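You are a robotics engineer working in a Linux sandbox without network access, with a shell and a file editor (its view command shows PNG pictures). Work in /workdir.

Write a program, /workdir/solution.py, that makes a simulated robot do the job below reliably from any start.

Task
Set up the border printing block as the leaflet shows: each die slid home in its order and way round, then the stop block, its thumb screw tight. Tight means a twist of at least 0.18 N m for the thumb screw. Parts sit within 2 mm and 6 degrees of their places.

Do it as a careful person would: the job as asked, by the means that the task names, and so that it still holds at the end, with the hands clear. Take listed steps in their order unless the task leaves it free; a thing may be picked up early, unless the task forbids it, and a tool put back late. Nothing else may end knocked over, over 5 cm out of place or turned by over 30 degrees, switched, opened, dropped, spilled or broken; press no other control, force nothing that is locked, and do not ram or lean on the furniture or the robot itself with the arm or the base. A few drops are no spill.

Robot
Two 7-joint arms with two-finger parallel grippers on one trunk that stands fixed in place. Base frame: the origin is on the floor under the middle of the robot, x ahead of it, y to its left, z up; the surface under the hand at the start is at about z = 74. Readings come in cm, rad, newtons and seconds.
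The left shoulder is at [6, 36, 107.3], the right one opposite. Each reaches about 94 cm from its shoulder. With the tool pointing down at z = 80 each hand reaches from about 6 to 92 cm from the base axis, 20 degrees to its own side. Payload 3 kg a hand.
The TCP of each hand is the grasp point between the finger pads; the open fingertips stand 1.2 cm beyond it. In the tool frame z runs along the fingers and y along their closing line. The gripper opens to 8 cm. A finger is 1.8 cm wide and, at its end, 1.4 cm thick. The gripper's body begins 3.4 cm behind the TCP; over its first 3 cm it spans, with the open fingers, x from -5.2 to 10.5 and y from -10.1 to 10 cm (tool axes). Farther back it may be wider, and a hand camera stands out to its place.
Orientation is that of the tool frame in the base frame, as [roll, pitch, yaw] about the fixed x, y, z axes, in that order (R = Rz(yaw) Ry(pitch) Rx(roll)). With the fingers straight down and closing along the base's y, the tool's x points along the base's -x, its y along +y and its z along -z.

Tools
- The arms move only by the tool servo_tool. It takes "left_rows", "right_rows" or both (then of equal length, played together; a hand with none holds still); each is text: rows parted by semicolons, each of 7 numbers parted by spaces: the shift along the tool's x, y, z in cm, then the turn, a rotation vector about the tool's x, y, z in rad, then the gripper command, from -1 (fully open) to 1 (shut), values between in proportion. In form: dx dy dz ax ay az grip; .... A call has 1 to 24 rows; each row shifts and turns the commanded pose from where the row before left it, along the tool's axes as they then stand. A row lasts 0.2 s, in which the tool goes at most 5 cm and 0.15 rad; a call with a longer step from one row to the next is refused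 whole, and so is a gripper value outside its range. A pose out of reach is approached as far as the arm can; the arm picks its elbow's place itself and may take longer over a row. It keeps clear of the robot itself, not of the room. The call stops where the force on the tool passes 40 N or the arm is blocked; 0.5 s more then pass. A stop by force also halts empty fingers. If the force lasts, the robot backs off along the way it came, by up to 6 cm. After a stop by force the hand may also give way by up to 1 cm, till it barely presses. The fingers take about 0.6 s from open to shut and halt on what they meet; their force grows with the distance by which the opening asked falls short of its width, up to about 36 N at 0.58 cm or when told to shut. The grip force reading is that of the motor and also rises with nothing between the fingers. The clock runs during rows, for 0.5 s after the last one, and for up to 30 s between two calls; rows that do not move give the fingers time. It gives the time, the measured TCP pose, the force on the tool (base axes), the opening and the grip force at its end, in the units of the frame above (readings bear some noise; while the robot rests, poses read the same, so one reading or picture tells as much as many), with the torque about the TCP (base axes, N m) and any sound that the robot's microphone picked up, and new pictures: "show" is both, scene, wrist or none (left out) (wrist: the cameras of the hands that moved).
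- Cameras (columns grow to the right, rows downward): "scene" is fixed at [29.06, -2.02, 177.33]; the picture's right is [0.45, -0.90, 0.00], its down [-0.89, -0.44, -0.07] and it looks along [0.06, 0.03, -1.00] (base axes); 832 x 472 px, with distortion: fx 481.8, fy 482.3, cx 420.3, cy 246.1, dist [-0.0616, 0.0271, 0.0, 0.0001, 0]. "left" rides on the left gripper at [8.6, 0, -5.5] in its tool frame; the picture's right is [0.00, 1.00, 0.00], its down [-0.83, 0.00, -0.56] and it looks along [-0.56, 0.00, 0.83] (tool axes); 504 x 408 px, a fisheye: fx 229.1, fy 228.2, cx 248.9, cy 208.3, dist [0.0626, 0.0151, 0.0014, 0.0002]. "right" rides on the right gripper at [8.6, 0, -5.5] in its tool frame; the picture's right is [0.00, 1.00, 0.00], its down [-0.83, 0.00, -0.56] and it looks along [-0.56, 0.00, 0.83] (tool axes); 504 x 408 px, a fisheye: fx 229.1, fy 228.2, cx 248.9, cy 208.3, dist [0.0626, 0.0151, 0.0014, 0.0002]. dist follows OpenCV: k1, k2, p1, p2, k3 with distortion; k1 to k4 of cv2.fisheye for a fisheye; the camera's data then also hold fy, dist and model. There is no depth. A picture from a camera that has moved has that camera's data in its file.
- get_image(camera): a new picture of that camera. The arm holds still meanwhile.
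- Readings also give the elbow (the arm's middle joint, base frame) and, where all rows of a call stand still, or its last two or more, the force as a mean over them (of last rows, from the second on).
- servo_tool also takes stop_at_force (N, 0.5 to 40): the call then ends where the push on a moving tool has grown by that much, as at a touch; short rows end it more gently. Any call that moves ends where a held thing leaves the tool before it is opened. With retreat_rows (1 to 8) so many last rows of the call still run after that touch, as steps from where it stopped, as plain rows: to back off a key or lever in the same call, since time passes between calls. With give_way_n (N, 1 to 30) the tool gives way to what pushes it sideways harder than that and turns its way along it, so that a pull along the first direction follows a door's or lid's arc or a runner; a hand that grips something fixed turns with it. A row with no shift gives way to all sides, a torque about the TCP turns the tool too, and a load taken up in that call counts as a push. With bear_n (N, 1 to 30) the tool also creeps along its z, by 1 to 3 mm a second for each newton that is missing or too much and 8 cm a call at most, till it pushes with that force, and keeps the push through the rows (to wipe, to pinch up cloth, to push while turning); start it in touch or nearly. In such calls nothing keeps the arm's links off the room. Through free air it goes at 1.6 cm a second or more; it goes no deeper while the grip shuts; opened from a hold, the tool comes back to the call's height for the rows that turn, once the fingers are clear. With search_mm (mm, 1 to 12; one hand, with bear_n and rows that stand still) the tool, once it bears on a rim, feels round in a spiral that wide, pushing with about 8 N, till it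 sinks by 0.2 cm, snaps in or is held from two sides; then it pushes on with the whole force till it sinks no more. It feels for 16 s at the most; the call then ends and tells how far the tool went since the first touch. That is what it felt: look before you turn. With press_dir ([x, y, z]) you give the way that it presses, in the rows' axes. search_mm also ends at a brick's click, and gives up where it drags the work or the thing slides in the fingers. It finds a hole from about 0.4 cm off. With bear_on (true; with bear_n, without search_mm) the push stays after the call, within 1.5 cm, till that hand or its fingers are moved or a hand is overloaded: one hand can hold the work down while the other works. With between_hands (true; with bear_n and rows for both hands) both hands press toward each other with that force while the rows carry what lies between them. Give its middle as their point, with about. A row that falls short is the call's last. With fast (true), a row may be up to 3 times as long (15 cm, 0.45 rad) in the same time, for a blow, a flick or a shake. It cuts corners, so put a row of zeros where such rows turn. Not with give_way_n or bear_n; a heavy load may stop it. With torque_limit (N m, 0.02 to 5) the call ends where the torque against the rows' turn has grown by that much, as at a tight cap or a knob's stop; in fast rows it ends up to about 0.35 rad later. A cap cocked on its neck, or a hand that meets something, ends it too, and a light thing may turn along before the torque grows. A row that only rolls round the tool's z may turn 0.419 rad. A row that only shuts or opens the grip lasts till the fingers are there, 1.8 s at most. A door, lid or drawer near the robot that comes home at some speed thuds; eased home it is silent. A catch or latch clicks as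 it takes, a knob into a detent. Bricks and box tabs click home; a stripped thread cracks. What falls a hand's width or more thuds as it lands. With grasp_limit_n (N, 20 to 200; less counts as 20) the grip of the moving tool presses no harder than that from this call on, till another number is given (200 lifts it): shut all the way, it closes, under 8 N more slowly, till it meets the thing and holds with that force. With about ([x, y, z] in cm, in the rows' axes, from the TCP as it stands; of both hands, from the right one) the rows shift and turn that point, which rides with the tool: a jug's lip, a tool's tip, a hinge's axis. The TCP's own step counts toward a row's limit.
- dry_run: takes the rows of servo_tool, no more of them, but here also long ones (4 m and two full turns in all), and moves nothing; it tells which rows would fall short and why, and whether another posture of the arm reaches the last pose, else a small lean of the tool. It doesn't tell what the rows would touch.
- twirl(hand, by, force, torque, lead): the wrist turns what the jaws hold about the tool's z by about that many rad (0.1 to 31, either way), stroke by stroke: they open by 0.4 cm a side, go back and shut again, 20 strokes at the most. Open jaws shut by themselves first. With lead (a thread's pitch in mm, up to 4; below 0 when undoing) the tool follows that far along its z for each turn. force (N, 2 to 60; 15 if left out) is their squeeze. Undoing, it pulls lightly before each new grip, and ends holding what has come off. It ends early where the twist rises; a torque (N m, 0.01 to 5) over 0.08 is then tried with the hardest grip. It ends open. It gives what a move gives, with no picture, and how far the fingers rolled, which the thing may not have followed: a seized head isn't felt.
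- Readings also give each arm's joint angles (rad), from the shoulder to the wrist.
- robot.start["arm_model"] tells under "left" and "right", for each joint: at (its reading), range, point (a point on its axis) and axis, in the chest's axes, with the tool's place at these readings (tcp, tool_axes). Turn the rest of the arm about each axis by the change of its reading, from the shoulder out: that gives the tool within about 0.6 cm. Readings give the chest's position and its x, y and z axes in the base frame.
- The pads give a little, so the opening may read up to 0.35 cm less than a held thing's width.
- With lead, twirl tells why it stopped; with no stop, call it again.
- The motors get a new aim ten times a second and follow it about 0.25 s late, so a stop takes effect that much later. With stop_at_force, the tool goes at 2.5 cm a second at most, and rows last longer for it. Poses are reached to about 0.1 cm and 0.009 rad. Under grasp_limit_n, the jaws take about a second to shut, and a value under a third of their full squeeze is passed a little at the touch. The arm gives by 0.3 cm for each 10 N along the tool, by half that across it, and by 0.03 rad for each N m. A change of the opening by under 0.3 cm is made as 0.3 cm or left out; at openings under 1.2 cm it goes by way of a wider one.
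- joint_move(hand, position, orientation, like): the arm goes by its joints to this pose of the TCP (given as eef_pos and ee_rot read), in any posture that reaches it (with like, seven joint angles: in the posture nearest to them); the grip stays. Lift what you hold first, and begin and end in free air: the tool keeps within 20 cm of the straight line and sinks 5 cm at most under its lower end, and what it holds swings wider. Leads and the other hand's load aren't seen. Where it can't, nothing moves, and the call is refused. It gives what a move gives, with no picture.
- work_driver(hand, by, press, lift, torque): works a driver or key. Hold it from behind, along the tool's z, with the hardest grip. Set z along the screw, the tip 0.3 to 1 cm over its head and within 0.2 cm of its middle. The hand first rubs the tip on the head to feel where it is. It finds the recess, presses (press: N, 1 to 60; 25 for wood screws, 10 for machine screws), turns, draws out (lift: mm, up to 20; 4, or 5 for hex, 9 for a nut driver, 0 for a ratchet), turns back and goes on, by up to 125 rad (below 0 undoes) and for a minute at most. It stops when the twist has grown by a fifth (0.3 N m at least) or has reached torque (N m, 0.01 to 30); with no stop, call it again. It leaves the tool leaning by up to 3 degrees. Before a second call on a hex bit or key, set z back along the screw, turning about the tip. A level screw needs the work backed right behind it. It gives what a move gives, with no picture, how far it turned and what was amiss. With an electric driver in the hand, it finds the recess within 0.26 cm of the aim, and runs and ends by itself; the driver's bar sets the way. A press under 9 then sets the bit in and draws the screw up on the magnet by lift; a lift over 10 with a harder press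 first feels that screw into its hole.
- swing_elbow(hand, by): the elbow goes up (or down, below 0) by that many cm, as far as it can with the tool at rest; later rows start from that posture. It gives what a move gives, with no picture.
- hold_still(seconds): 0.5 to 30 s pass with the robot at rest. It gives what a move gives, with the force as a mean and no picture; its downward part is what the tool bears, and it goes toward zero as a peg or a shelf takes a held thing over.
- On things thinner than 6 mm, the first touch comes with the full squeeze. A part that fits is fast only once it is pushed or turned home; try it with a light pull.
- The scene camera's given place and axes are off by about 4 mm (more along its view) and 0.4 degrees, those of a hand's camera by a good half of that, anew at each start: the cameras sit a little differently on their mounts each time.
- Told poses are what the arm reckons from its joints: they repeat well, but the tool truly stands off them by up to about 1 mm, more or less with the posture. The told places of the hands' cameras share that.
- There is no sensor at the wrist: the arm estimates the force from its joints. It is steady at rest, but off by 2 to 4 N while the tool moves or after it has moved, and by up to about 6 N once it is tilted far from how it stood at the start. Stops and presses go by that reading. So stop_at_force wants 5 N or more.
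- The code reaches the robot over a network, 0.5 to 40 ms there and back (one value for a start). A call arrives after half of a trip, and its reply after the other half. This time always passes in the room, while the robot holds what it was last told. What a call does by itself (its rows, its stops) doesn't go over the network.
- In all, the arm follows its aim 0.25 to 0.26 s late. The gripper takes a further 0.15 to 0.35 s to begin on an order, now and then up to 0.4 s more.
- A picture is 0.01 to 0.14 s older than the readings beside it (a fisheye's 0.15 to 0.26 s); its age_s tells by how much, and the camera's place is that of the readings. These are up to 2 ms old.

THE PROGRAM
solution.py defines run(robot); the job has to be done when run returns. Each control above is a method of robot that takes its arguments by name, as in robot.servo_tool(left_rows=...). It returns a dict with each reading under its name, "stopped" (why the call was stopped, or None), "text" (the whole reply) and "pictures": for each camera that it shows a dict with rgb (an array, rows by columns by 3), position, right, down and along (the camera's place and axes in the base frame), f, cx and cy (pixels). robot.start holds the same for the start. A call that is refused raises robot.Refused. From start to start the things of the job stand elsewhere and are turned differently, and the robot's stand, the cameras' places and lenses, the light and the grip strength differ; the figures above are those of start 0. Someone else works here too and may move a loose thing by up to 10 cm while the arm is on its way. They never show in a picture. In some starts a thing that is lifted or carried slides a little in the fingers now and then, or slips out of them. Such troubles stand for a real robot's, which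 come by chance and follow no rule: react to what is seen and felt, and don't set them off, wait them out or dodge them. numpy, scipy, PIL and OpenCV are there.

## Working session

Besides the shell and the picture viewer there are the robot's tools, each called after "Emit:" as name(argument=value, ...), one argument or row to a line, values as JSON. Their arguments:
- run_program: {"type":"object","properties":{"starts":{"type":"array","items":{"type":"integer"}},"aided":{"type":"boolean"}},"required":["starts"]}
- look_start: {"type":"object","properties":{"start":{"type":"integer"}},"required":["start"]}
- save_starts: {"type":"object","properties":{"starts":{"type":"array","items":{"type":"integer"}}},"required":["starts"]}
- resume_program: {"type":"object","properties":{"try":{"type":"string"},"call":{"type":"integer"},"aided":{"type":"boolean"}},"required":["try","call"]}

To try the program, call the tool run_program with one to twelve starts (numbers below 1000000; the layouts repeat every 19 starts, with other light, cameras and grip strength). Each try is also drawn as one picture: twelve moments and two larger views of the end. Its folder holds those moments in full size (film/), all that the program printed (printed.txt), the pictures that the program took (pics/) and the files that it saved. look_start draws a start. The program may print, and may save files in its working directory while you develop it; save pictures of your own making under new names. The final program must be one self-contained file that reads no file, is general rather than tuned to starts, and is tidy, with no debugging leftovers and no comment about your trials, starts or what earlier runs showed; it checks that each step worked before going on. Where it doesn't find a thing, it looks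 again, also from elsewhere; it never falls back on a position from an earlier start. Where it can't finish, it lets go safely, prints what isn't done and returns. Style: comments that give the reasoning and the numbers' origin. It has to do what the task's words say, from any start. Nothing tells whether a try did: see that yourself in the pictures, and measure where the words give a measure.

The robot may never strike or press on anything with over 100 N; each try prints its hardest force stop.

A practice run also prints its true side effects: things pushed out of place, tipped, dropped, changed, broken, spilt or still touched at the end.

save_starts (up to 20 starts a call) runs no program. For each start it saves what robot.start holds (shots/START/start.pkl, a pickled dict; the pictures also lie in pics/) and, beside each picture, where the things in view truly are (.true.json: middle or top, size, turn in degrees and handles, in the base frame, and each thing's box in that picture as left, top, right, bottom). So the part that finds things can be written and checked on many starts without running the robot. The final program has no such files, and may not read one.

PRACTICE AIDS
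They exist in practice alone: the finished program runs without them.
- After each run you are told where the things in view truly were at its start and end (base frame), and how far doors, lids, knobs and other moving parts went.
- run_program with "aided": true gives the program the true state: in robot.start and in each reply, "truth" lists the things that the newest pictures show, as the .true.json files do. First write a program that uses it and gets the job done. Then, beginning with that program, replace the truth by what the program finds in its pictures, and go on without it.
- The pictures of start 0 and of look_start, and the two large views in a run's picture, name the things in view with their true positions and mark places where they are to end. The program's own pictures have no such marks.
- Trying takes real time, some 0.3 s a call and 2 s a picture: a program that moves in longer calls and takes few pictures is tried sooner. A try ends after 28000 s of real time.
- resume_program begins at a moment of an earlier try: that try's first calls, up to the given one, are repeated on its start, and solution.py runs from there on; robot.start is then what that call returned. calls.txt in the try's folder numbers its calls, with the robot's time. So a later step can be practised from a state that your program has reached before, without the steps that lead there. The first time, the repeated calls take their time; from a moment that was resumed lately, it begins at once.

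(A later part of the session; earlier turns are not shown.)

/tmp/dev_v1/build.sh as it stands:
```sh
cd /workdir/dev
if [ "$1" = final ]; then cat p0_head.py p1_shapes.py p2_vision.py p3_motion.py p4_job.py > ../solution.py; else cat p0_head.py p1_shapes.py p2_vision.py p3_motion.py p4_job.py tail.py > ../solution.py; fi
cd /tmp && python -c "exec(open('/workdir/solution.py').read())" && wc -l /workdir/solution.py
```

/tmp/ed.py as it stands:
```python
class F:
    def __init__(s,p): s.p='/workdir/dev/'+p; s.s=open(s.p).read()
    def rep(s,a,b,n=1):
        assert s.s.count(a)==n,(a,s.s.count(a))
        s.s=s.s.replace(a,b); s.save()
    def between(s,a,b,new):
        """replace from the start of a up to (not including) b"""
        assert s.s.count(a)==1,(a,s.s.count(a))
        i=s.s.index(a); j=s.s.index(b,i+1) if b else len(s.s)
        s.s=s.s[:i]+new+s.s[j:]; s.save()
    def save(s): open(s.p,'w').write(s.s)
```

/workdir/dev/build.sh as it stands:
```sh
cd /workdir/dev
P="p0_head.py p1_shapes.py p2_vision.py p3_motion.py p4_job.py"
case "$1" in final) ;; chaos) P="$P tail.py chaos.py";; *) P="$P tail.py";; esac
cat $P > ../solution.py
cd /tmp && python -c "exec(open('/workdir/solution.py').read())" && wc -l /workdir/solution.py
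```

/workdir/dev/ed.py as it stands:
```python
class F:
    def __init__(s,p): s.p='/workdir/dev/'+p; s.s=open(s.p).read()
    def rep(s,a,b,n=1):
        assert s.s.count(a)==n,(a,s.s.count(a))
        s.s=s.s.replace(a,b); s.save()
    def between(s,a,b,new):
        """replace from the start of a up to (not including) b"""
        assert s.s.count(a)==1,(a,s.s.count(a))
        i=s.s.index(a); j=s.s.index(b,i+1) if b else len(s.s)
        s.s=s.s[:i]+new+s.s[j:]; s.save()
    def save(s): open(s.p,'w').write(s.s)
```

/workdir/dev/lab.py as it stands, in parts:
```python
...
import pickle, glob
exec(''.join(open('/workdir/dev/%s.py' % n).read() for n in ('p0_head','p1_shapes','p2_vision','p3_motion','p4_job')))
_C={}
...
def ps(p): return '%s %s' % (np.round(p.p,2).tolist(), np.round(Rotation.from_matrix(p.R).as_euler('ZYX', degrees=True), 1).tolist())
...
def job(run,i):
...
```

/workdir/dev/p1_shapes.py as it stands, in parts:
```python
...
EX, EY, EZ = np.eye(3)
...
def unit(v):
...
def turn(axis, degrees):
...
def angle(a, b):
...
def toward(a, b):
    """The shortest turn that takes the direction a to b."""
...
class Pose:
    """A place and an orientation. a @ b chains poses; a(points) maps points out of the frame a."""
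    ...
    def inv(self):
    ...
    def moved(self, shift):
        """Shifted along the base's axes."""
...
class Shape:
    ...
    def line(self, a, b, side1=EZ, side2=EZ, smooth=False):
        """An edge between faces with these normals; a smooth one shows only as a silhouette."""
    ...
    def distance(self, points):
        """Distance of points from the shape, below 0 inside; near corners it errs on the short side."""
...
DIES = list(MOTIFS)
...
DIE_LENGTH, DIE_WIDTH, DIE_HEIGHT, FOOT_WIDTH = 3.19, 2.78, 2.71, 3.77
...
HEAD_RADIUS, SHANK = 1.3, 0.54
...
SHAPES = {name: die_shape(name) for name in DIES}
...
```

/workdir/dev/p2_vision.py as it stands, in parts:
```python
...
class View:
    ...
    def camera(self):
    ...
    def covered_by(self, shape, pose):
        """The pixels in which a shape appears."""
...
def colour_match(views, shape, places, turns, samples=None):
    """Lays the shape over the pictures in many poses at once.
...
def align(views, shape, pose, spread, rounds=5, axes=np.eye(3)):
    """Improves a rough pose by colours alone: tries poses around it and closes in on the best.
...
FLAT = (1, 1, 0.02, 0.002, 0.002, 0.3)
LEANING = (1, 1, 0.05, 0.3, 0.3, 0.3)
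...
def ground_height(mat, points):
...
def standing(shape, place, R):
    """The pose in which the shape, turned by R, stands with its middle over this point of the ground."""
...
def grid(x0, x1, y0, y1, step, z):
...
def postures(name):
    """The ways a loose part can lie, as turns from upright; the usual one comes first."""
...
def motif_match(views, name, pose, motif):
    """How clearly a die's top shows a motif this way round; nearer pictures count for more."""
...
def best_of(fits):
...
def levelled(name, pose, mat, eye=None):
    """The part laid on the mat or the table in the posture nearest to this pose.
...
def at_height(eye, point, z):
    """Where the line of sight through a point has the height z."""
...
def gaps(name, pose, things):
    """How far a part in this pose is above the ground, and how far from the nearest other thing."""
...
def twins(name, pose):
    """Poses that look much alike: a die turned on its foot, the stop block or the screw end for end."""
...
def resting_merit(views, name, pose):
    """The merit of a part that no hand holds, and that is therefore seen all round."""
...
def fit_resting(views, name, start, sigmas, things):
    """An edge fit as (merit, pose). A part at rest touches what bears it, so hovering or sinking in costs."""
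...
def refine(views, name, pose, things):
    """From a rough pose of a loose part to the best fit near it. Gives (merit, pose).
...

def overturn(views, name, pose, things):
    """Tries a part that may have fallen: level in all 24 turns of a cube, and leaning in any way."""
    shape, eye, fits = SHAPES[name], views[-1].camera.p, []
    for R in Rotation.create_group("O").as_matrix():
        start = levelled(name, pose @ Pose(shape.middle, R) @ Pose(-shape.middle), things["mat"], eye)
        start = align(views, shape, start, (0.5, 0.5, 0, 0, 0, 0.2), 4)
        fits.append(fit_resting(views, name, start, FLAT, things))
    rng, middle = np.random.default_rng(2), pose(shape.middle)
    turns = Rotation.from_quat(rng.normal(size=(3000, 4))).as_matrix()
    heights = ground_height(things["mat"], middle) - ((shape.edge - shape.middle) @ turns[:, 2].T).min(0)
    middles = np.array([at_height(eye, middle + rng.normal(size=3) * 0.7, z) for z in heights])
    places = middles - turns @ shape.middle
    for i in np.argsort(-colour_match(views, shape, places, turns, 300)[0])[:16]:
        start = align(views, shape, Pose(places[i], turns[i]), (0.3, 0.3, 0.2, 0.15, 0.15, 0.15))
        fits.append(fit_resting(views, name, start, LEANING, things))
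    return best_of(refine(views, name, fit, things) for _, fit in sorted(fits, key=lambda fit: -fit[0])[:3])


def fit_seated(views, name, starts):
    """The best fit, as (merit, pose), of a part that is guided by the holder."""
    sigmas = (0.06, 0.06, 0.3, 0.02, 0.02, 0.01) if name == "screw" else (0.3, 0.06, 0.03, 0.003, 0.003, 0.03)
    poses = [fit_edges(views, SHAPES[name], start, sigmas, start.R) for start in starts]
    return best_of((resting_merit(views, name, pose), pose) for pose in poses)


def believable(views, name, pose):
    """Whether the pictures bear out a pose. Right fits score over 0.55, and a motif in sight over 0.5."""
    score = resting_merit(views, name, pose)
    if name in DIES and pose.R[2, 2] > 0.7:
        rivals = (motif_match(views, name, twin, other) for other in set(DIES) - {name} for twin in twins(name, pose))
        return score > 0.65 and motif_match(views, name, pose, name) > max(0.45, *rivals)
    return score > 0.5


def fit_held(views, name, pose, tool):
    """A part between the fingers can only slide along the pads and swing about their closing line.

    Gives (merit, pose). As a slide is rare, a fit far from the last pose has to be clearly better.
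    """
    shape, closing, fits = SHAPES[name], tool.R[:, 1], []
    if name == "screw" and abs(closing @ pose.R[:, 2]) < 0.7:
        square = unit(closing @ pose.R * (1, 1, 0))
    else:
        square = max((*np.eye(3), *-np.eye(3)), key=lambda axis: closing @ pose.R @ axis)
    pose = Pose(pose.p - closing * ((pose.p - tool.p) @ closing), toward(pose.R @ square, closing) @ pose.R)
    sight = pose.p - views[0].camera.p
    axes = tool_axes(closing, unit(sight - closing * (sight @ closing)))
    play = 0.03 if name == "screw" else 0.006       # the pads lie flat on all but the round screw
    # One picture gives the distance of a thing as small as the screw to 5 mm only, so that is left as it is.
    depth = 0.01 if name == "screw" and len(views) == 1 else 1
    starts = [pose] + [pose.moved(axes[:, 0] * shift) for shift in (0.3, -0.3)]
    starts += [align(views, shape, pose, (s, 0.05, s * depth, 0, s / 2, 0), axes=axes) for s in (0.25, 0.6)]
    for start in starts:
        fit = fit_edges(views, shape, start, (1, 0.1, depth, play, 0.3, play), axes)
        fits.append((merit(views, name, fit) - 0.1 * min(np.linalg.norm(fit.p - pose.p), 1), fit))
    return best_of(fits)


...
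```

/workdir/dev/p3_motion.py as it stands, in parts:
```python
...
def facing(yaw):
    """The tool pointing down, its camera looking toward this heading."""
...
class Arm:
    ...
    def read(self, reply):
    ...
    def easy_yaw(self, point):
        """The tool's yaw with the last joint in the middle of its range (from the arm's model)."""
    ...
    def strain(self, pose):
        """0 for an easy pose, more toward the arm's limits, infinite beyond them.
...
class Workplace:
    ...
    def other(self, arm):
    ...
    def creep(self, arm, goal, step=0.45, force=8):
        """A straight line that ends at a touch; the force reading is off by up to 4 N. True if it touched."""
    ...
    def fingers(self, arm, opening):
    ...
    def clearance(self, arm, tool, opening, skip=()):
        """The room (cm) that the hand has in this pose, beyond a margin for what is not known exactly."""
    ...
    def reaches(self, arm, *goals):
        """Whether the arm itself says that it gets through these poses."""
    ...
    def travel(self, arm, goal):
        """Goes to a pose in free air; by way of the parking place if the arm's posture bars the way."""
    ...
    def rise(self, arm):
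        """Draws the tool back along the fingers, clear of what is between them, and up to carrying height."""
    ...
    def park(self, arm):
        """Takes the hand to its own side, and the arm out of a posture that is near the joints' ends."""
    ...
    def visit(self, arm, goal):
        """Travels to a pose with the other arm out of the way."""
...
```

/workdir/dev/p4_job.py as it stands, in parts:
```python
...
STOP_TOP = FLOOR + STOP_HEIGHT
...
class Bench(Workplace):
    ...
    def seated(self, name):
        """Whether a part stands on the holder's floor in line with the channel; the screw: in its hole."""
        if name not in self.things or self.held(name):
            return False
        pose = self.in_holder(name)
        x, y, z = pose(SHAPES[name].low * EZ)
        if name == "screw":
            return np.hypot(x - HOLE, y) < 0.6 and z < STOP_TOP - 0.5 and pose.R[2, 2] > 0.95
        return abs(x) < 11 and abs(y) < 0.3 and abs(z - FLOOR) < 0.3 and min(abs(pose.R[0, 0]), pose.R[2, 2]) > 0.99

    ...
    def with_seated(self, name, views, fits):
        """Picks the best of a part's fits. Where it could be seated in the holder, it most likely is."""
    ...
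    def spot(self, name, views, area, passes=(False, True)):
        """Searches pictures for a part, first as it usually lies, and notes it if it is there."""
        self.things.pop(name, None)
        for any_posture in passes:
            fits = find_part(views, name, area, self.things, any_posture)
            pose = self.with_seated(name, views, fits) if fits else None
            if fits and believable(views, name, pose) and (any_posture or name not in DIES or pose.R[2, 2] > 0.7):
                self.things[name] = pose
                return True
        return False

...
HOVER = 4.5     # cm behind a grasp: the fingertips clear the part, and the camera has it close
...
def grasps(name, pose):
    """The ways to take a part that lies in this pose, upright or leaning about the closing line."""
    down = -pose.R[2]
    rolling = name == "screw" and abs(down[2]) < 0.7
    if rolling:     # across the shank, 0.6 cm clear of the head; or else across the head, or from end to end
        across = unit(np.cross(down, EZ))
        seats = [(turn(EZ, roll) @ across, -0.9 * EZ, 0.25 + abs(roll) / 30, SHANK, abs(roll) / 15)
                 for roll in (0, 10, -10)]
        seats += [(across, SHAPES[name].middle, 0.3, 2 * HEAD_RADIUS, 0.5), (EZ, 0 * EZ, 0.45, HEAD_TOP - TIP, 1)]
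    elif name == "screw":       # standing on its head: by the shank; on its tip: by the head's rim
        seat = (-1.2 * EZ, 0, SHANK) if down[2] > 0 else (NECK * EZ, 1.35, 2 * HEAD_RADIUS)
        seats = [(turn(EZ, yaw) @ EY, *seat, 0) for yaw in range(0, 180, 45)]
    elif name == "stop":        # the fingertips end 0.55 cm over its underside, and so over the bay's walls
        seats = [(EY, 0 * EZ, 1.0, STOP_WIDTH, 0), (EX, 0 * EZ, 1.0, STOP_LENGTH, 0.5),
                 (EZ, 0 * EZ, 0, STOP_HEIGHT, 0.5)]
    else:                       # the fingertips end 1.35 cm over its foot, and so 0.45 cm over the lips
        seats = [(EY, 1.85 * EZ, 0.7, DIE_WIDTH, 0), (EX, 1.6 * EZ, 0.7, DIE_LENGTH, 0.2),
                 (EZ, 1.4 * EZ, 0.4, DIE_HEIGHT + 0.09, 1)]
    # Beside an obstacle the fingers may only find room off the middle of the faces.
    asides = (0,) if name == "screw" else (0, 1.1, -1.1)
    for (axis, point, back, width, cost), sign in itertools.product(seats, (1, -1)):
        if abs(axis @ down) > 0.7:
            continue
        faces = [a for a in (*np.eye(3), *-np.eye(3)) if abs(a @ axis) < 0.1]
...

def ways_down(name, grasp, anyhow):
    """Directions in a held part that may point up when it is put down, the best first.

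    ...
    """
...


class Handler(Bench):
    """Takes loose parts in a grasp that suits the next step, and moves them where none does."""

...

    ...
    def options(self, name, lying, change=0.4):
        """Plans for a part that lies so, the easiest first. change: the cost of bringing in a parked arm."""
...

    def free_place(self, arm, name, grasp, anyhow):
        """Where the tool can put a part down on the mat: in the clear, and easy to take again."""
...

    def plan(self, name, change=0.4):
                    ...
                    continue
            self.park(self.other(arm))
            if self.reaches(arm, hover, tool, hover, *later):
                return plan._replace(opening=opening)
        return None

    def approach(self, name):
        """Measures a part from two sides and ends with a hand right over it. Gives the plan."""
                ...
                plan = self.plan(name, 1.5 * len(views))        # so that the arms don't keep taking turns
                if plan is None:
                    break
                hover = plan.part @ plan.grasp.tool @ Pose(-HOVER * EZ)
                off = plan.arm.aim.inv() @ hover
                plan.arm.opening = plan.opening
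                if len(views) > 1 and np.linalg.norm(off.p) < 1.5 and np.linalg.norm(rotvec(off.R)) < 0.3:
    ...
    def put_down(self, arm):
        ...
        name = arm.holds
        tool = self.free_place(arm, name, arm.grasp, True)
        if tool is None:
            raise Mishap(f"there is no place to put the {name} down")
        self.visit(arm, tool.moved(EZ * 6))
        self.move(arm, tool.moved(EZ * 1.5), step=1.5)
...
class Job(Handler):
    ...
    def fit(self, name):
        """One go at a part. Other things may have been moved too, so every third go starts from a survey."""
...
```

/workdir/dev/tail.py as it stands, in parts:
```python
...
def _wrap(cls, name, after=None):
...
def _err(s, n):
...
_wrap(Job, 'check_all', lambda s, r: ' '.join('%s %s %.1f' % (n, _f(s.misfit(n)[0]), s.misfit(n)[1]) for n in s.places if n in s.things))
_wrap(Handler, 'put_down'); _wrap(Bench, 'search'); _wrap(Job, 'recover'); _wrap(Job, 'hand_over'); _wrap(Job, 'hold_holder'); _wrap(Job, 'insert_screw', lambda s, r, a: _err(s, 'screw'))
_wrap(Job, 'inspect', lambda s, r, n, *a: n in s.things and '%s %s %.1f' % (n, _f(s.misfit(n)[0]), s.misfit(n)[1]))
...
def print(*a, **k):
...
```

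```bash
cd /workdir/dev; cat > /tmp/e.py <<'E'
import sys; sys.path.insert(0,'/workdir/dev')
from ed import F
f=F('p2_vision.py')
f.between('def overturn(','def fit_seated(','''def overturn(views, name, pose, things):
    """Tries a part that may have fallen: level in all 24 turns of a cube, and leaning in any way."""
    shape, middle, fits = SHAPES[name], pose(SHAPES[name].middle), []
    few = sorted(views, key=lambda view: view.covered_by(shape, pose)[view.usable].sum())[-2:]
    eye = few[-1].camera.p
    for R in Rotation.create_group("O").as_matrix():
        start = levelled(name, pose @ Pose(shape.middle, R) @ Pose(-shape.middle), things["mat"], eye)
        fits.append(fit_resting(few, name, align(few, shape, start, (0.5, 0.5, 0, 0, 0, 0.2), 4), FLAT, things))
    rng = np.random.default_rng(2)
    turns = Rotation.from_quat(rng.normal(size=(3000, 4))).as_matrix()
    heights = ground_height(things["mat"], middle) - ((shape.edge - shape.middle) @ turns[:, 2].T).min(0)
    places = np.array([at_height(eye, middle + rng.normal(size=3) * 0.7, z) for z in heights]) - turns @ shape.middle
    for i in np.argsort(-colour_match(few, shape, places, turns, 300)[0])[:16]:
        start = align(few, shape, Pose(places[i], turns[i]), (0.3, 0.3, 0.2, 0.15, 0.15, 0.15))
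        fits.append(fit_resting(few, name, start, LEANING, things))
    return best_of(refine(views, name, fit, things) for _, fit in sorted(fits, key=lambda fit: -fit[0])[:3])


''')
f.between('def believable(','def fit_held(','''def believable(views, name, pose):
    """Whether the pictures bear out a pose. Right fits score over 0.55, and a motif in sight over 0.5.

    In the many pictures of an overview they score down to 0.4, and a close look follows anyway.
    """
    score = resting_merit(views, name, pose)
    if name in DIES and pose.R[2, 2] > 0.7:
        rivals = (motif_match(views, name, twin, other) for other in set(DIES) - {name} for twin in twins(name, pose))
        return score > 0.65 and motif_match(views, name, pose, name) > max(0.45, *rivals)
    return score > (0.5 if len(views) < 8 else 0.33)


''')
f=F('p4_job.py')
f.rep("and z < STOP_TOP - 0.5 and","and 0.3 < z < STOP_TOP - 0.5 and")
f.rep('''        pose = self.with_seated(name, views, fits)
        if believable(views[-1:], name, pose):
''','''        pose = self.with_seated(name, views, fits)
        if name == "screw":     # its roll doesn't show, and keeping it keeps the choice of grasp steady
            pose = Pose(pose.p, toward(last.R[:, 2], pose.R[:, 2]) @ last.R)
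        if believable(views[-1:], name, pose):
''')
f.rep("(across, SHAPES[name].middle, 0.3, 2 * HEAD_RADIUS, 0.5)","(across, SHAPES[name].middle, 0.45, 2 * HEAD_RADIUS, 0.5)")
f.rep('''                 (EZ, 1.4 * EZ, 0.4, DIE_HEIGHT + 0.09, 1)]
''','''                 (EZ, 1.4 * EZ, 0.4, DIE_HEIGHT + 0.09, 1)]
        if down[2] > 0.7:       # upside down, its foot stands out over the long sides
            seats = [(EY, 0.3 * EZ, 0, FOOT_WIDTH, 0.2), (EX, 1.3 * EZ, 0.7, DIE_LENGTH, 0)]
''')
f.between('def ways_down(','class Handler(','''def ways_down(name, grasp, worst):
    """Directions in a held part that may point up when it is put down, the best first.

    Rank 0 is upright, rank 1 on a side (the way from upside down to upright), and rank 2 however it
    hangs under a tool that points down. A lean of 30 degrees does no harm, as a die tips from 41 on.
    """
    back, closing = -grasp.R[2], grasp.R[1]
    if name == "screw":
        ranks = [[unit(back * (1, 1, 0)) if abs(back[2]) < 0.8 else EZ * np.sign(back[2])], [], [back]]
    else:
        tops = [EZ * np.sign(back[2]) if name == "stop" else EZ], [way[2] for way in postures(name)[1:5]]
        ranks = [[turn(closing, lean) @ up for lean in (0, 15, -15, 30, -30) for up in ups] for ups in tops] + [[back]]
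    return [up for rank in ranks[:worst + 1] for up in rank]


''')
f.between('    def free_place(','    def approach(','''    def free_places(self, arm, name, grasp, worst=2):
        """Tool poses that put a part down on the mat, in the clear and easy to take again; the best first."""
        others = [(SHAPES[n], pose.inv()) for n, pose in self.things.items() if n not in (name, "mat")]
        places = self.things["mat"](grid(-26, 27, -11.5, 12, 2.3, 0).reshape(-1, 3))
        room = np.min([shape.distance(back(places + EZ)) for shape, back in others], 0).clip(None, 8)
        away = np.linalg.norm(places[:, :2] - (50, 10 * arm.side), axis=1)      # where the arm leans most freely
        places = places[np.argsort(away - 4 * room)][:12]
        for up, place in itertools.product(ways_down(name, grasp, worst), places):
            up, found = grasp.R @ up, []
            for yaw in range(-135, 136, 45) if angle(up, -EZ) < 62 else ():
                R = facing(arm.easy_yaw(place) + yaw) @ toward(up, -EZ)
                lying = standing(SHAPES[name], place + 0.05 * EZ, R @ grasp.R)
                tool = lying @ grasp.inv()
                lacking = np.clip(-self.clearance(arm, tool, 7, [name, "hand"]), 0, None)
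                if arm.strain(tool) < 1.5 and lacking < (0.05, 0.4, 1)[worst]:      # it may drop by that much
                    then = self.options(name, levelled(name, lying, self.things["mat"]))
                    cost = arm.strain(tool) + 5 * lacking + abs(yaw) / 900 + (then[0].cost if then else 20)
                    found.append((-cost, tool.moved(EZ * lacking)))
            if found:
                yield best_of(found)[1]

    def plan(self, name, change=0.4):
        """The first of the options for which there is room and which the arm says it reaches, or None.

        A part that no grasp can stand upright is turned part of the way, or at least moved into the open.
        """
        for worst, plan in itertools.product(range(3), self.options(name, self.things[name], change)):
            arm, tool = plan.arm, plan.part @ plan.grasp.tool
            hover = tool @ Pose(-HOVER * EZ)
            if angle(tool.R[:, 2], -EZ) > 58:
                continue
            openings = [min(plan.grasp.width + spare, 8) for spare in (2.4, 1.2, 0.7)[:2 + (worst > 0)]]
            opening = next((w for w in openings
                            if all(self.clearance(arm, p, w, [name, "hand"]) > 0 for p in (tool, hover))), None)
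            if opening is None:
                continue
            later = plan.later
            if later is None:
                later = list(itertools.islice(self.free_places(arm, name, plan.grasp.tool.inv(), worst), 1))
                if not later:
                    continue
            self.park(self.other(arm))
            if self.reaches(arm, hover, tool, hover, *later):
                return plan._replace(opening=opening)
        return None

    def shove(self, name):
        """Pushes a part that no grasp gets at by 6 cm with the shut fingers, toward room and the mat's middle."""
        pose, found = self.things[name], []
        points, middle = pose(SHAPES[name].edge), pose(SHAPES[name].middle)
        for way in range(0, 360, 15):
            d = turn(EZ, way) @ EX
            rooms = [gaps(name, pose.moved(d * s), self.things)[1] for s in (0, 1, 2, 4, 6)]
            gain = min(rooms[-1], 5) - np.linalg.norm(middle + 6 * d - self.things["mat"].p) / 8
            if min(rooms) < min(rooms[0], 0) - 0.1:
                continue
            behind = middle - d * (((middle - points) @ d).max() + 1.9)      # the shut fingers are 2.8 cm thick
            for arm, yaw, up in itertools.product(self.arms, range(0, 360, 90), (0.3, 0.9)):
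                start = Pose((*behind[:2], points[:, 2].min() + up + 1.27), facing(way + yaw))
                if arm.strain(start) < 2:
                    found.append((arm.strain(start) + up - gain, arm, start, start.moved(d * 6.7)))
        for _, arm, start, end in sorted(found, key=lambda f: f[0]):
            hover = start.moved(EZ * HOVER)
            if all(self.clearance(arm, p, 0, [name, "hand"]) > 0 for p in [hover] + arm.line(start, end, 1)):
                self.park(self.other(arm))
                if self.reaches(arm, hover, start, end):
                    arm.opening = 0
                    self.travel(arm, hover)
                    if not self.creep(arm, start):
                        self.creep(arm, end, 0.3)
                        self.things[name] = pose.moved((end.p - start.p) * 0.9)
                    self.rise(arm)
                    self.fingers(arm, 6)
                    return

''')
f.rep('''                if plan is None:
                    break
                hover =''','''                if plan is None:
                    if count:       # only after a second look has shown the same
                        self.shove(name)
                    break
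                hover =''')
f.rep('''        tool = self.free_place(arm, name, arm.grasp, True)
        if tool is None:
''','''        self.park(self.other(arm))
        places = (tool for worst in range(3) for tool in itertools.islice(self.free_places(arm, name, arm.grasp, worst), 6))
        tool = next((tool for tool in places if self.reaches(arm, tool.moved(EZ * 6), tool)), None)
        if tool is None:
''')
f.rep("self.visit(arm, tool.moved(EZ * 6))","self.travel(arm, tool.moved(EZ * 6))")
f=F('tail.py')
f.rep("_wrap(Handler, 'put_down');","_wrap(Handler, 'put_down'); _wrap(Handler, 'shove', lambda s, r, n: _err(s, n));")
E
python /tmp/e.py; cat > /tmp/a.py <<'E'
exec(open('/workdir/dev/lab.py').read())
import time
for run,i,name in (('025_start60',93,'screw'),('025_start62',72,'sun'),('025_start62',61,'sun'),('025_start61',54,'leaf'),('025_start61',116,'screw')):
    j,v=job(run,i); t=time.time()
    p=j.plan(name); print(run,name,ps(j.things[name]),p and (p.arm.name,round(p.cost,1),p.grasp.width,p.opening,ps(p.part@p.grasp.tool)),'%.1fs'%(time.time()-t))
    if p and p.later is None:
        g=p.grasp.tool.inv()
        for w in range(3):
            for tool in itertools.islice(j.free_places(p.arm,name,g,w),1): print('   ',w,ps(tool),'lean %.0f'%angle(tool.R[:,2],-EZ),'part',ps(tool@g),'tilt %.0f'%angle((tool@g).R[:,2],EZ))
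j,v=job('025_start60',93)
j.travel=lambda a,p:print('travel',a.name,ps(p)); j.creep=lambda a,p,*k:print('creep',ps(p)); j.rise=j.fingers=lambda *a:None
t=time.time(); j.shove('screw'); print(time.time()-t)
E
python /tmp/a.py
```

```text
025_start60 screw [43.1, -16.0, 75.68] [90.0, 65.0, -0.0] ('left', np.float64(7.5), 2.6, 3.3, '[43.11, -15.19, 76.56] [90.0, -25.0, -180.0]') 0.7s
    0 [50.96, 15.96, 76.46] [21.0, 0.0, -180.0] lean 0 part [49.93, 15.57, 76.01] [-69.0, 90.0, -90.0] tilt 90
    1 [50.96, 15.96, 76.46] [21.0, 0.0, -180.0] lean 0 part [49.93, 15.57, 76.01] [-69.0, 90.0, -90.0] tilt 90
    2 [50.96, 15.96, 76.46] [21.0, 0.0, -180.0] lean 0 part [49.93, 15.57, 76.01] [-69.0, 90.0, -90.0] tilt 90
025_start62 sun [37.3, 0.24, 77.51] [-86.4, 0.0, 180.0] ('left', np.float64(6.0), 3.19, 5.59, '[37.3, 0.24, 76.91] [3.6, 0.0, -180.0]') 1.1s
    1 [37.26, -0.22, 77.31] [86.3, -47.0, 180.0] lean 47 part [37.23, -0.65, 77.72] [-3.7, 0.0, -133.0] tilt 133
    2 [37.26, -0.22, 77.31] [86.3, -47.0, 180.0] lean 47 part [37.23, -0.65, 77.72] [-3.7, 0.0, -133.0] tilt 133
025_start62 sun [58.18, 6.6, 77.51] [79.0, 0.0, -180.0] ('right', np.float64(6.0), 3.19, 5.59, '[58.18, 6.6, 76.91] [169.0, -0.0, -180.0]') 1.2s
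    1 [50.85, -12.96, 77.16] [-63.4, -47.0, 180.0] lean 47 part [50.66, -12.57, 77.57] [-153.4, 0.0, -133.0] tilt 133
    2 [50.85, -12.96, 77.16] [-63.4, -47.0, 180.0] lean 47 part [50.66, -12.57, 77.57] [-153.4, 0.0, -133.0] tilt 133
025_start61 leaf [46.02, 3.38, 76.4] [94.2, 90.0, -91.6] ('left', np.float64(7.2), 2.78, 5.18, '[43.97, 3.17, 77.17] [-174.2, 15.0, 180.0]') 0.8s
    0 [48.86, 16.11, 77.85] [-160.2, -45.0, -180.0] lean 45 part [49.2, 16.24, 75.68] [-160.2, 30.0, 0.0] tilt 30
    1 [48.86, 16.11, 77.85] [-160.2, -45.0, -180.0] lean 45 part [49.2, 16.24, 75.68] [-160.2, 30.0, 0.0] tilt 30
    2 [48.78, 16.52, 78.0] [-115.2, -60.0, -180.0] lean 60 part [48.69, 16.33, 75.82] [-115.2, 15.0, 0.0] tilt 15
025_start61 screw [46.84, -20.87, 75.69] [-10.3, 65.0, -0.0] ('right', np.float64(6.5), 2.6, 5.0, '[47.64, -21.01, 76.56] [-10.3, -25.0, 180.0]') 0.2s
    0 [39.36, -11.61, 76.62] [-98.8, 0.0, 180.0] lean 0 part [39.53, -10.52, 76.17] [171.2, 90.0, -90.0] tilt 90
    1 [39.36, -11.61, 76.62] [-98.8, 0.0, 180.0] lean 0 part [39.53, -10.52, 76.17] [171.2, 90.0, -90.0] tilt 90
    2 [39.36, -11.61, 76.62] [-98.8, 0.0, 180.0] lean 0 part [39.53, -10.52, 76.17] [171.2, 90.0, -90.0] tilt 90
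travel right [45.18, -18.59, 80.87] [-60.0, 0.0, 180.0]
creep [45.18, -18.59, 76.37] [-60.0, 0.0, 180.0]
creep [41.83, -12.79, 76.37] [-60.0, 0.0, 180.0]
0.17576241493225098
```

```bash
cd /workdir/dev; cat > /tmp/e.py <<'E'
import sys; sys.path.insert(0,'/workdir/dev')
from ed import F
f=F('p4_job.py')
f.between('def ways_down(','class Handler(','''def ways_down(name, grasp, worst):
    """Directions in a held part that may point up when it is put down, the best first.

    Rank 0 is upright, or leaning so little that it falls upright (a die tips at 50 degrees). Rank 1 is
    on a side, which is the way from upside down to upright. Rank 2 is however it hangs in the fingers.
    """
    back, closing = -grasp.R[2], grasp.R[1]
    if name == "screw":
        upright, sides = [unit(back * (1, 1, 0)) if abs(back[2]) < 0.8 else EZ * np.sign(back[2])], []
    else:
        top = EZ * np.sign(back[2]) if name == "stop" else EZ
        upright = [turn(closing, lean) @ top for lean in (0, 15, -15, 30, -30)]
        sides = [turn(closing, lean) @ way[2] for lean in (0, 15, -15) for way in postures(name)[1:5]]
    return sum((upright, sides, [back])[:worst + 1], [])


''')
E
python /tmp/e.py; python /tmp/a.py | grep -v "^    2" | sed -n 4,7p; sh build.sh chaos
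```

```text
025_start62 sun [37.3, 0.24, 77.51] [-86.4, 0.0, 180.0] ('left', np.float64(7.2), 3.19, 5.59, '[37.5, 0.26, 76.98] [3.6, 15.0, -180.0]') 2.2s
    1 [37.25, -0.3, 77.29] [86.3, -47.0, 180.0] lean 47 part [37.21, -0.86, 77.35] [-3.7, 0.0, -118.0] tilt 118
025_start62 sun [58.18, 6.6, 77.51] [79.0, 0.0, -180.0] ('right', np.float64(7.5), 3.19, 5.59, '[58.38, 6.56, 76.98] [-11.0, 15.0, 180.0]') 2.2s
    1 [50.82, -12.89, 77.14] [-63.4, -47.0, 180.0] lean 47 part [50.56, -12.38, 77.21] [26.6, 0.0, 118.0] tilt 118
2121 /workdir/solution.py
```

Emit:
run_program(
  starts=[60,62,66,67,68,69,70,71],
  aided=true,
)

```text
start 60: the program ran to its end; ended at 1410 s after 760 calls; force stops 0; side effects: none; picture: runs/026_start60/film.png
truly, at the start (base frame, cm): lotus die middle [38.2, -35.6, 76.2], turned -104.0 degrees; fish die middle [29.3, 9.9, 76.1], turned -82.0 degrees; elephant die middle [44.2, -25.6, 76.2], turned 155.0 degrees; leaf die middle [38.1, 9.4, 76.2], turned -120.0 degrees; sun die middle [57.4, -3.3, 76.2], turned 117.0 degrees; stop block middle [56.7, -31.5, 75.5], turned -156.0 degrees; thumb screw middle [59.4, 5.1, 76.1], turned 83.0 degrees; printing block leaflet middle [78.2, -5.2, 87.3], turned -84.0 degrees; die holder middle [49.5, -4.0, 76.0], turned -90.0 degrees; grey project board middle [46.5, -4.0, 74.4], turned -90.0 degrees; screw rest middle [39.5, 24.0, 75.7], turned -90.0 degrees
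truly, at the end (base frame, cm): lotus die middle [49.7, 6.6, 77.6], turned -92.0 degrees; fish die middle [49.6, 3.4, 77.6], turned -92.0 degrees; elephant die middle [49.4, 0.2, 77.6], turned -92.0 degrees; leaf die middle [49.3, -3.0, 77.6], turned -92.0 degrees; sun die middle [49.1, -6.2, 77.6], turned 88.0 degrees; stop block middle [49.0, -10.8, 76.9], turned -93.0 degrees; thumb screw middle [48.9, -12.2, 77.1], turned -92.0 degrees; screw rest middle [39.6, 24.0, 75.7], turned -90.0 degrees
The leaflet shows: lotus, fish, elephant, leaf, sun
Trouble: the elephant slipped out
Trouble: the stop slipped out
Trouble: the screw slipped out
Trouble: the hands find no place to meet
Trouble: the screw slipped out
The block is set up.
clock 1410.2 calls 760 views 112

start 62: the program ran to its end; ended at 1535 s after 751 calls; force stops 0; side effects: none; picture: runs/026_start62/film.png
truly, at the start (base frame, cm): lotus die middle [36.1, -23.5, 76.2], turned -46.0 degrees; fish die middle [33.7, 17.9, 76.2], turned 144.0 degrees; elephant die middle [41.3, -15.8, 76.2], turned -108.0 degrees; leaf die middle [55.8, 16.2, 76.2], turned 1.0 degrees; sun die middle [60.3, 26.4, 76.2], turned -87.0 degrees; stop block middle [36.0, 11.5, 75.5], turned -173.0 degrees; thumb screw middle [42.5, 16.7, 76.1], turned -177.0 degrees; printing block leaflet middle [81.3, 3.5, 87.3], turned -74.0 degrees; die holder middle [49.5, 6.0, 76.0], turned -90.0 degrees; screw rest middle [39.5, 34.0, 75.7], turned -90.0 degrees; grey project board middle [46.5, 6.0, 74.4], turned -90.0 degrees
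truly, at the end (base frame, cm): lotus die middle [49.3, 16.3, 77.6], turned -93.0 degrees; fish die middle [49.1, 13.1, 77.6], turned -93.0 degrees; elephant die middle [48.9, 9.9, 77.6], turned -93.0 degrees; leaf die middle [48.7, 6.7, 77.6], turned -93.0 degrees; sun die middle [48.5, 3.5, 77.6], turned -94.0 degrees; stop block middle [48.3, -1.1, 76.9], turned -94.0 degrees; thumb screw middle [48.2, -2.5, 77.1], turned 32.0 degrees; screw rest middle [39.6, 34.0, 75.7], turned -90.0 degrees
The leaflet shows: lotus, fish, elephant, leaf, sun
Trouble: the elephant slipped out
Trouble: the leaf slipped out
Trouble: the screw slipped out
Trouble: the screw slipped out
Trouble: the screw slipped out
Trouble: the screw slipped out
Trouble: the screw slipped out
The block is set up.
clock 1535.0 calls 751 views 144

start 66: the program ran to its end; ended at 1417 s after 536 calls; force stops 0; side effects: none; picture: runs/026_start66/film.png
truly, at the start (base frame, cm): lotus die middle [38.2, -12.5, 76.2], turned 168.0 degrees; fish die middle [31.0, 13.4, 76.2], turned 125.0 degrees; elephant die middle [47.7, -18.4, 76.2], turned 6.0 degrees; leaf die middle [30.1, -7.7, 76.2], turned -19.0 degrees; sun die middle [52.2, 26.4, 76.2], turned -111.0 degrees; stop block middle [62.4, 3.5, 75.5], turned 85.0 degrees; thumb screw middle [60.4, 20.3, 76.1], turned -40.0 degrees; die holder middle [49.5, 1.0, 76.0], turned -90.0 degrees; grey project board middle [46.5, 1.0, 74.4], turned -90.0 degrees; screw rest middle [39.5, 29.0, 75.7], turned -90.0 degrees; printing block leaflet middle [79.9, -2.3, 87.3], turned -87.0 degrees
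truly, at the end (base frame, cm): lotus die middle [49.6, 11.2, 77.6], turned -91.0 degrees; fish die middle [49.5, 8.0, 77.6], turned -91.0 degrees; elephant die middle [49.5, 4.8, 77.6], turned -91.0 degrees; leaf die middle [49.4, 1.6, 77.6], turned -91.0 degrees; sun die middle [49.3, -1.6, 77.6], turned -91.0 degrees; stop block middle [49.2, -6.2, 76.9], turned -90.0 degrees; thumb screw middle [49.2, -7.6, 77.1], turned 61.0 degrees; screw rest middle [39.5, 29.0, 75.7], turned -90.0 degrees
The leaflet shows: lotus, fish, elephant, leaf, sun
Trouble: the fish slipped out
Trouble: the sun slipped out
The block is set up.
clock 1417.4 calls 536 views 104

start 67: the program ran to its end; ended at 1475 s after 676 calls; force stops 0; side effects: none; picture: runs/026_start67/film.png
truly, at the start (base frame, cm): lotus die middle [43.0, -22.9, 76.2], turned 176.0 degrees; fish die middle [25.5, 19.0, 76.2], turned 81.0 degrees; elephant die middle [42.0, -15.8, 76.2], turned -142.0 degrees; leaf die middle [57.5, 24.4, 76.2], turned 180.0 degrees; sun die middle [58.7, 4.0, 76.1], turned -106.0 degrees; stop block middle [28.4, 2.1, 75.5], turned 178.0 degrees; thumb screw middle [51.2, 10.1, 76.1], turned -84.0 degrees; printing block leaflet middle [75.7, 3.1, 87.3], turned -92.0 degrees; die holder middle [44.5, 6.0, 76.0], turned -90.0 degrees; grey project board middle [41.5, 6.0, 74.4], turned -90.0 degrees; screw rest middle [34.5, 34.0, 75.7], turned -90.0 degrees
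truly, at the end (base frame, cm): lotus die middle [44.7, 16.1, 77.6], turned -90.0 degrees; fish die middle [44.7, 12.9, 77.6], turned -90.0 degrees; elephant die middle [44.7, 9.7, 77.6], turned -90.0 degrees; leaf die middle [44.7, 6.5, 77.6], turned -90.0 degrees; sun die middle [44.7, 3.3, 77.6], turned 90.0 degrees; stop block middle [44.7, -1.2, 76.9], turned -90.0 degrees; thumb screw middle [44.7, -2.7, 77.1], turned 175.0 degrees; screw rest middle [34.6, 34.0, 75.7], turned -90.0 degrees
The leaflet shows: lotus, fish, elephant, leaf, sun
Trouble: the fish sticks in the channel
Trouble: the elephant sticks in the channel
Trouble: the leaf slipped out
Trouble: the stop slipped out
Trouble: the screw slipped out
The block is set up.
clock 1475.5 calls 676 views 127

start 68: the program ran to its end; ended at 1309 s after 703 calls; force stops 0; side effects: none; picture: runs/026_start68/film.png
truly, at the start (base frame, cm): lotus die middle [58.6, -35.7, 76.2], turned -161.0 degrees; fish die middle [76.8, -12.1, 76.2], turned 45.0 degrees; elephant die middle [52.6, -29.4, 76.2], turned -36.0 degrees; leaf die middle [61.1, 3.5, 76.2], turned 46.0 degrees; sun die middle [54.5, -4.5, 76.2], turned -99.0 degrees; stop block middle [75.1, -36.3, 75.5], turned 139.0 degrees; thumb screw middle [46.4, -9.6, 76.1], turned 124.0 degrees; screw rest middle [54.5, 14.0, 75.7], turned -90.0 degrees; die holder middle [64.5, -14.0, 76.0], turned -90.0 degrees; grey project board middle [61.5, -14.0, 74.4], turned -90.0 degrees
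truly, at the end (base frame, cm): lotus die middle [64.1, -3.7, 77.6], turned -89.0 degrees; fish die middle [64.2, -6.9, 77.6], turned -89.0 degrees; elephant die middle [64.2, -10.1, 77.6], turned -89.0 degrees; leaf die middle [64.2, -13.3, 77.6], turned -89.0 degrees; sun die middle [64.3, -16.5, 77.6], turned -89.0 degrees; stop block middle [64.3, -21.1, 76.9], turned -89.0 degrees; thumb screw middle [64.4, -22.5, 77.1], turned 63.0 degrees
The leaflet shows: lotus, fish, elephant, leaf, sun
Trouble: the elephant slipped out
Trouble: the sun slipped out
Trouble: the stop slipped out
Trouble: the screw slipped out
Trouble: the hands find no place to meet
Trouble: the screw slipped out
Trouble: the screw slipped out
The block is set up.
clock 1309.4 calls 703 views 108

start 69: the program ran to its end; ended at 1548 s after 637 calls; force stops 0; side effects: none; picture: runs/026_start69/film.png
truly, at the start (base frame, cm): lotus die middle [41.0, -29.7, 76.2], turned 66.0 degrees; fish die middle [35.6, -1.7, 76.2], turned -90.0 degrees; elephant die middle [46.1, -36.1, 76.2], turned 92.0 degrees; leaf die middle [46.5, -8.8, 76.2], turned 130.0 degrees; sun die middle [64.9, -10.2, 76.2], turned 105.0 degrees; stop block middle [45.0, -17.9, 75.5], turned 38.0 degrees; thumb screw middle [67.7, 13.3, 76.1], turned 53.0 degrees; printing block leaflet middle [82.2, -12.2, 87.3], turned -87.0 degrees; screw rest middle [44.5, 19.0, 75.7], turned -90.0 degrees; die holder middle [54.5, -9.0, 76.0], turned -90.0 degrees; grey project board middle [51.5, -9.0, 74.4], turned -90.0 degrees
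truly, at the end (base frame, cm): lotus die middle [54.9, 2.3, 77.6], turned -89.0 degrees; fish die middle [54.9, -0.9, 77.6], turned -89.0 degrees; elephant die middle [54.9, -4.1, 77.6], turned -89.0 degrees; leaf die middle [55.0, -7.3, 77.6], turned -89.0 degrees; sun die middle [55.1, -10.5, 77.6], turned -89.0 degrees; stop block middle [55.1, -15.0, 76.9], turned -90.0 degrees; thumb screw middle [55.1, -16.4, 77.1], turned 67.0 degrees; screw rest middle [44.5, 19.0, 75.7], turned -90.0 degrees
The leaflet shows: lotus, fish, elephant, leaf, sun
Trouble: the lotus slipped out
Trouble: the sun slipped out
The block is set up.
clock 1548.2 calls 637 views 120

start 70: the program ran to its end; ended at 1155 s after 509 calls; force stops 0; side effects: none; picture: runs/026_start70/film.png
truly, at the start (base frame, cm): lotus die middle [53.8, -20.1, 76.2], turned 175.0 degrees; fish die middle [71.5, 6.1, 76.2], turned 63.0 degrees; elephant die middle [56.4, -14.4, 76.2], turned -16.0 degrees; leaf die middle [52.0, -4.9, 76.2], turned 162.0 degrees; sun die middle [52.3, 6.3, 76.2], turned -132.0 degrees; stop block middle [58.3, -29.0, 75.3], turned 8.0 degrees; thumb screw middle [41.8, 14.3, 75.6], turned -151.0 degrees; screw rest middle [54.5, 34.0, 75.7], turned -90.0 degrees; die holder middle [64.5, 6.0, 76.0], turned -90.0 degrees; grey project board middle [61.5, 6.0, 74.4], turned -90.0 degrees
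truly, at the end (base frame, cm): lotus die middle [64.1, 16.2, 77.6], turned -91.0 degrees; fish die middle [64.1, 13.0, 77.6], turned -91.0 degrees; elephant die middle [63.9, 9.8, 77.6], turned -91.0 degrees; leaf die middle [63.9, 6.6, 77.6], turned -91.0 degrees; sun die middle [63.9, 3.4, 77.6], turned -91.0 degrees; stop block middle [63.8, -1.1, 76.9], turned -90.0 degrees; thumb screw middle [63.8, -2.6, 77.1], turned 84.0 degrees; screw rest middle [54.5, 34.0, 75.7], turned -90.0 degrees
The leaflet shows: lotus, fish, elephant, leaf, sun
Trouble: the screw slipped out
Trouble: the screw slipped out
The block is set up.
clock 1155.1 calls 509 views 100

start 71: the program ran to its end; ended at 1246 s after 549 calls; force stops 0; side effects: none; picture: runs/026_start71/film.png
truly, at the start (base frame, cm): lotus die middle [47.5, -37.4, 76.2], turned 140.0 degrees; fish die middle [60.9, 23.1, 76.2], turned -94.0 degrees; elephant die middle [53.9, -36.7, 76.2], turned -13.0 degrees; leaf die middle [42.7, 3.8, 76.2], turned 54.0 degrees; sun die middle [71.6, -1.5, 76.2], turned -117.0 degrees; stop block middle [45.3, -11.2, 75.5], turned -167.0 degrees; thumb screw middle [42.0, -3.4, 76.1], turned 14.0 degrees; die holder middle [59.5, -9.0, 76.0], turned -90.0 degrees; grey project board middle [56.5, -9.0, 74.4], turned -90.0 degrees; screw rest middle [49.5, 19.0, 75.7], turned -90.0 degrees; printing block leaflet middle [88.7, -12.7, 87.3], turned -86.0 degrees
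truly, at the end (base frame, cm): lotus die middle [59.8, 0.5, 77.6], turned -90.0 degrees; fish die middle [59.8, -2.7, 77.6], turned -90.0 degrees; elephant die middle [59.8, -5.9, 77.6], turned -90.0 degrees; leaf die middle [59.8, -9.1, 77.6], turned -90.0 degrees; sun die middle [59.8, -12.3, 77.6], turned -90.0 degrees; stop block middle [59.9, -16.8, 76.9], turned -90.0 degrees; thumb screw middle [59.9, -18.3, 77.1], turned 26.0 degrees
The leaflet shows: lotus, fish, elephant, leaf, sun
Trouble: the fish slipped out
Trouble: the leaf slipped out
Trouble: the screw slipped out
Trouble: the screw slipped out
Trouble: the screw slipped out
The block is set up.
clock 1245.5 calls 549 views 113
```

```bash
cd /workdir/runs; grep -B7 -A3 "sticks in the" 026_start67/dev.txt | cut -c1-210; echo =====; sed -n '/the screw slipped/,$p' 026_start62/dev.txt | grep -E "grip|Trouble|CHAOS|STOPPED|hand_over|put_down|check_grasp" | cut -c1-170 | head -50
```

```text
[113 234] track_holder v29 holder [44.63, 6.16, 74.8] [-90.5, 0.0, -0.0] ERR [0.13, -0.01, -0.01] yaw -90.0 tilt 0 c 0.87 e 0.39 (0.2s)
[115 237] check_grasp v30 [-0.06, 0.01, 2.36] [-0.1, 0.9, -179.9] m 1.23 e 0.31 fish ERR [-0.08, 0.03, 0.03] yaw -90.0 tilt 1 (0.7s)
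[115 237] track_holder v30 holder [44.52, 6.07, 74.81] [-89.9, 0.1, 0.0] ERR [0.02, -0.11, -0.0] yaw -90.0 tilt 0 c 0.78 e 0.39 (0.2s)
[121 249] grip fish 2.76 (0.0s)
[122 249] check_grasp v31 [0.28, 0.01, 2.5] [-0.0, 1.2, 179.9] m 1.17 e 0.25 fish ERR [0.02, -0.14, 0.05] yaw -90.0 tilt 0 (0.7s)
[122 249] track_holder v31 holder [44.54, 6.35, 74.81] [-89.9, 0.0, 0.0] ERR [0.04, 0.17, -0.0] yaw -90.0 tilt 0 c 0.70 e 0.35 (0.2s)
[125 257] STOPPED servo_tool stopped in row 9 (right hand): the force on the tool changed by as much as was asked; the  [[-0.5, 0.5, -0.5], 8.01, [0.6, -0.8, 6.0], 2.76]
[125 257] PRINT Trouble: the fish sticks in the channel
[127 261] recover  (0.0s)
[128 261] plan fish right direct True cost 0.1 open 5.2 tool [44.5, -0.04, 78.89] [-89.7, -1.2, -179.9] (0.0s)
[132 264] track_holder v32 holder [44.55, 6.22, 74.79] [-89.7, 0.1, -0.0] ERR [0.05, 0.04, -0.02] yaw -90.0 tilt 0 c 0.82 e 0.35 (0.5s)
--
[187 353] track_holder v44 holder [44.6, 6.25, 74.8] [-89.8, -0.0, 0.0] ERR [0.0, -0.02, -0.01] yaw -90.0 tilt 0 c 0.89 e 0.40 (0.2s)
[189 356] check_grasp v45 [0.13, -0.01, 2.29] [-0.0, 2.0, -179.9] m 1.07 e 0.30 elephant ERR [-0.07, -0.07, -0.01] yaw -90.0 tilt 1 (0.5s)
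[189 356] track_holder v45 holder [44.58, 6.13, 74.81] [-89.7, 0.1, 0.0] ERR [-0.02, -0.15, -0.0] yaw -90.0 tilt 0 c 0.75 e 0.39 (0.2s)
[195 368] grip elephant 2.76 (0.0s)
[196 368] check_grasp v46 [-0.09, 0.02, 2.46] [0.1, 1.6, 179.8] m 1.07 e 0.29 elephant ERR [-0.02, -0.08, 0.01] yaw -90.0 tilt 0 (0.5s)
[196 368] track_holder v46 holder [44.57, 6.37, 74.81] [-89.7, 0.0, 0.0] ERR [-0.03, 0.1, 0.0] yaw -90.0 tilt 0 c 0.74 e 0.33 (0.2s)
[198 372] STOPPED servo_tool stopped in row 7 (right hand): the force on the tool changed by as much as was asked; the  [[-0.3, -0.2, 0.3], 8.01, [-0.4, -0.5, 1.5], 2.76]
[198 372] PRINT Trouble: the elephant sticks in the channel
[200 377] recover  (0.0s)
[201 377] plan elephant right direct True cost 0.0 open 5.2 tool [44.67, -0.37, 78.82] [-89.9, -1.7, 179.8] (0.0s)
[205 380] track_holder v47 holder [44.65, 6.28, 74.8] [-89.5, 0.0, -0.0] ERR [0.05, -0.0, -0.01] yaw -90.0 tilt 0 c 0.82 e 0.35 (0.6s)
=====
[489 835] PRINT Trouble: the screw slipped out
[504 858] grip screw 0.44 (0.0s)
[505 861] STOPPED servo_tool stopped in row 13 (left hand): the held thing left the tool; the commanded pose is now the [[-0.4, -0.3, 1.0], 0.0, [-0.6, 0.5, -0.5], 4.14]
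[505 861] PRINT Trouble: the screw slipped out
[534 919] grip screw 0.44 (0.0s)
[545 936] check_grasp v114 [0.1, -0.01, 1.25] [-0.1, -1.8, -0.8] m 0.85 e 0.31 screw ERR [0.03, -0.04, -0.0] yaw 0.0 tilt 90 (1.1s)
[548 944] grip screw 2.48 (0.0s)
[552 954] hand_over  (1.3s)
[553 954] check_grasp v115 [0.02, -0.04, 2.06] [180.0, 0.3, 179.7] m 0.94 e 0.41 screw ERR [0.08, -0.02, -0.01] yaw 0.0 tilt 90 (0.5s)
[556 958] CHAOS screw [44.88, -0.78, 85.56] [-92.1, 31.2, 178.3]
[557 959] PRINT Trouble: the screw slipped out
[573 982] grip screw 0.44 (0.0s)
[584 996] check_grasp v119 [0.16, 0.01, 1.21] [-179.8, -0.9, -1.4] m 0.86 e 0.33 screw ERR [-0.01, 0.04, -0.05] yaw -1.0 tilt 94 (0.9s)
[587 1004] grip screw 2.48 (0.0s)
[591 1014] hand_over  (1.1s)
[592 1014] check_grasp v120 [-0.01, 0.03, 2.09] [180.0, 1.5, -178.8] m 0.88 e 0.33 screw ERR [-0.03, 0.07, 0.04] yaw -1.0 tilt 94 (0.6s)
[595 1020] CHAOS screw [48.31, -2.32, 84.36] [-93.0, -1.5, -178.8]
[596 1021] PRINT Trouble: the screw slipped out
[617 1049] grip screw 0.48 (0.0s)
[618 1050] STOPPED servo_tool stopped in row 6 (left hand): the held thing left the tool; the commanded pose is now the  [[-1.1, 1.0, 0.2], 0.0, [0.7, -0.6, -1.1], 1.41]
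[618 1050] PRINT Trouble: the screw slipped out
[648 1115] grip screw 0.48 (0.0s)
[672 1135] check_grasp v135 [0.04, -0.02, 1.03] [179.9, -0.7, 1.3] m 0.87 e 0.34 screw ERR [0.01, 0.08, 0.03] yaw 0.0 tilt 90 (1.1s)
[675 1143] grip screw 2.48 (0.0s)
[679 1153] hand_over  (1.3s)
[680 1153] check_grasp v136 [0.01, -0.03, 2.03] [180.0, -0.9, 178.5] m 0.90 e 0.40 screw ERR [0.06, 0.05, 0.01] yaw 0.0 tilt 90 (0.6s)
[683 1158] check_grasp v137 [0.04, 0.0, 2.07] [180.0, -0.6, 178.9] m 0.59 e 0.26 screw ERR [-0.04, -0.05, -0.06] yaw 48.0 tilt 1 (0.6s)
[685 1161] check_grasp v138 [0.0, -0.05, 2.03] [180.0, -1.5, 179.2] m 0.83 e 0.27 screw ERR [0.03, -0.03, 0.0] yaw 49.0 tilt 0 (0.5s)
[720 1432] STOPPED twirl the twist at the wrist rose to the torque asked for [[-0.8, 0.9, 0.1], 5.59, [0.2, 0.1, -2.1], 3.85]
```

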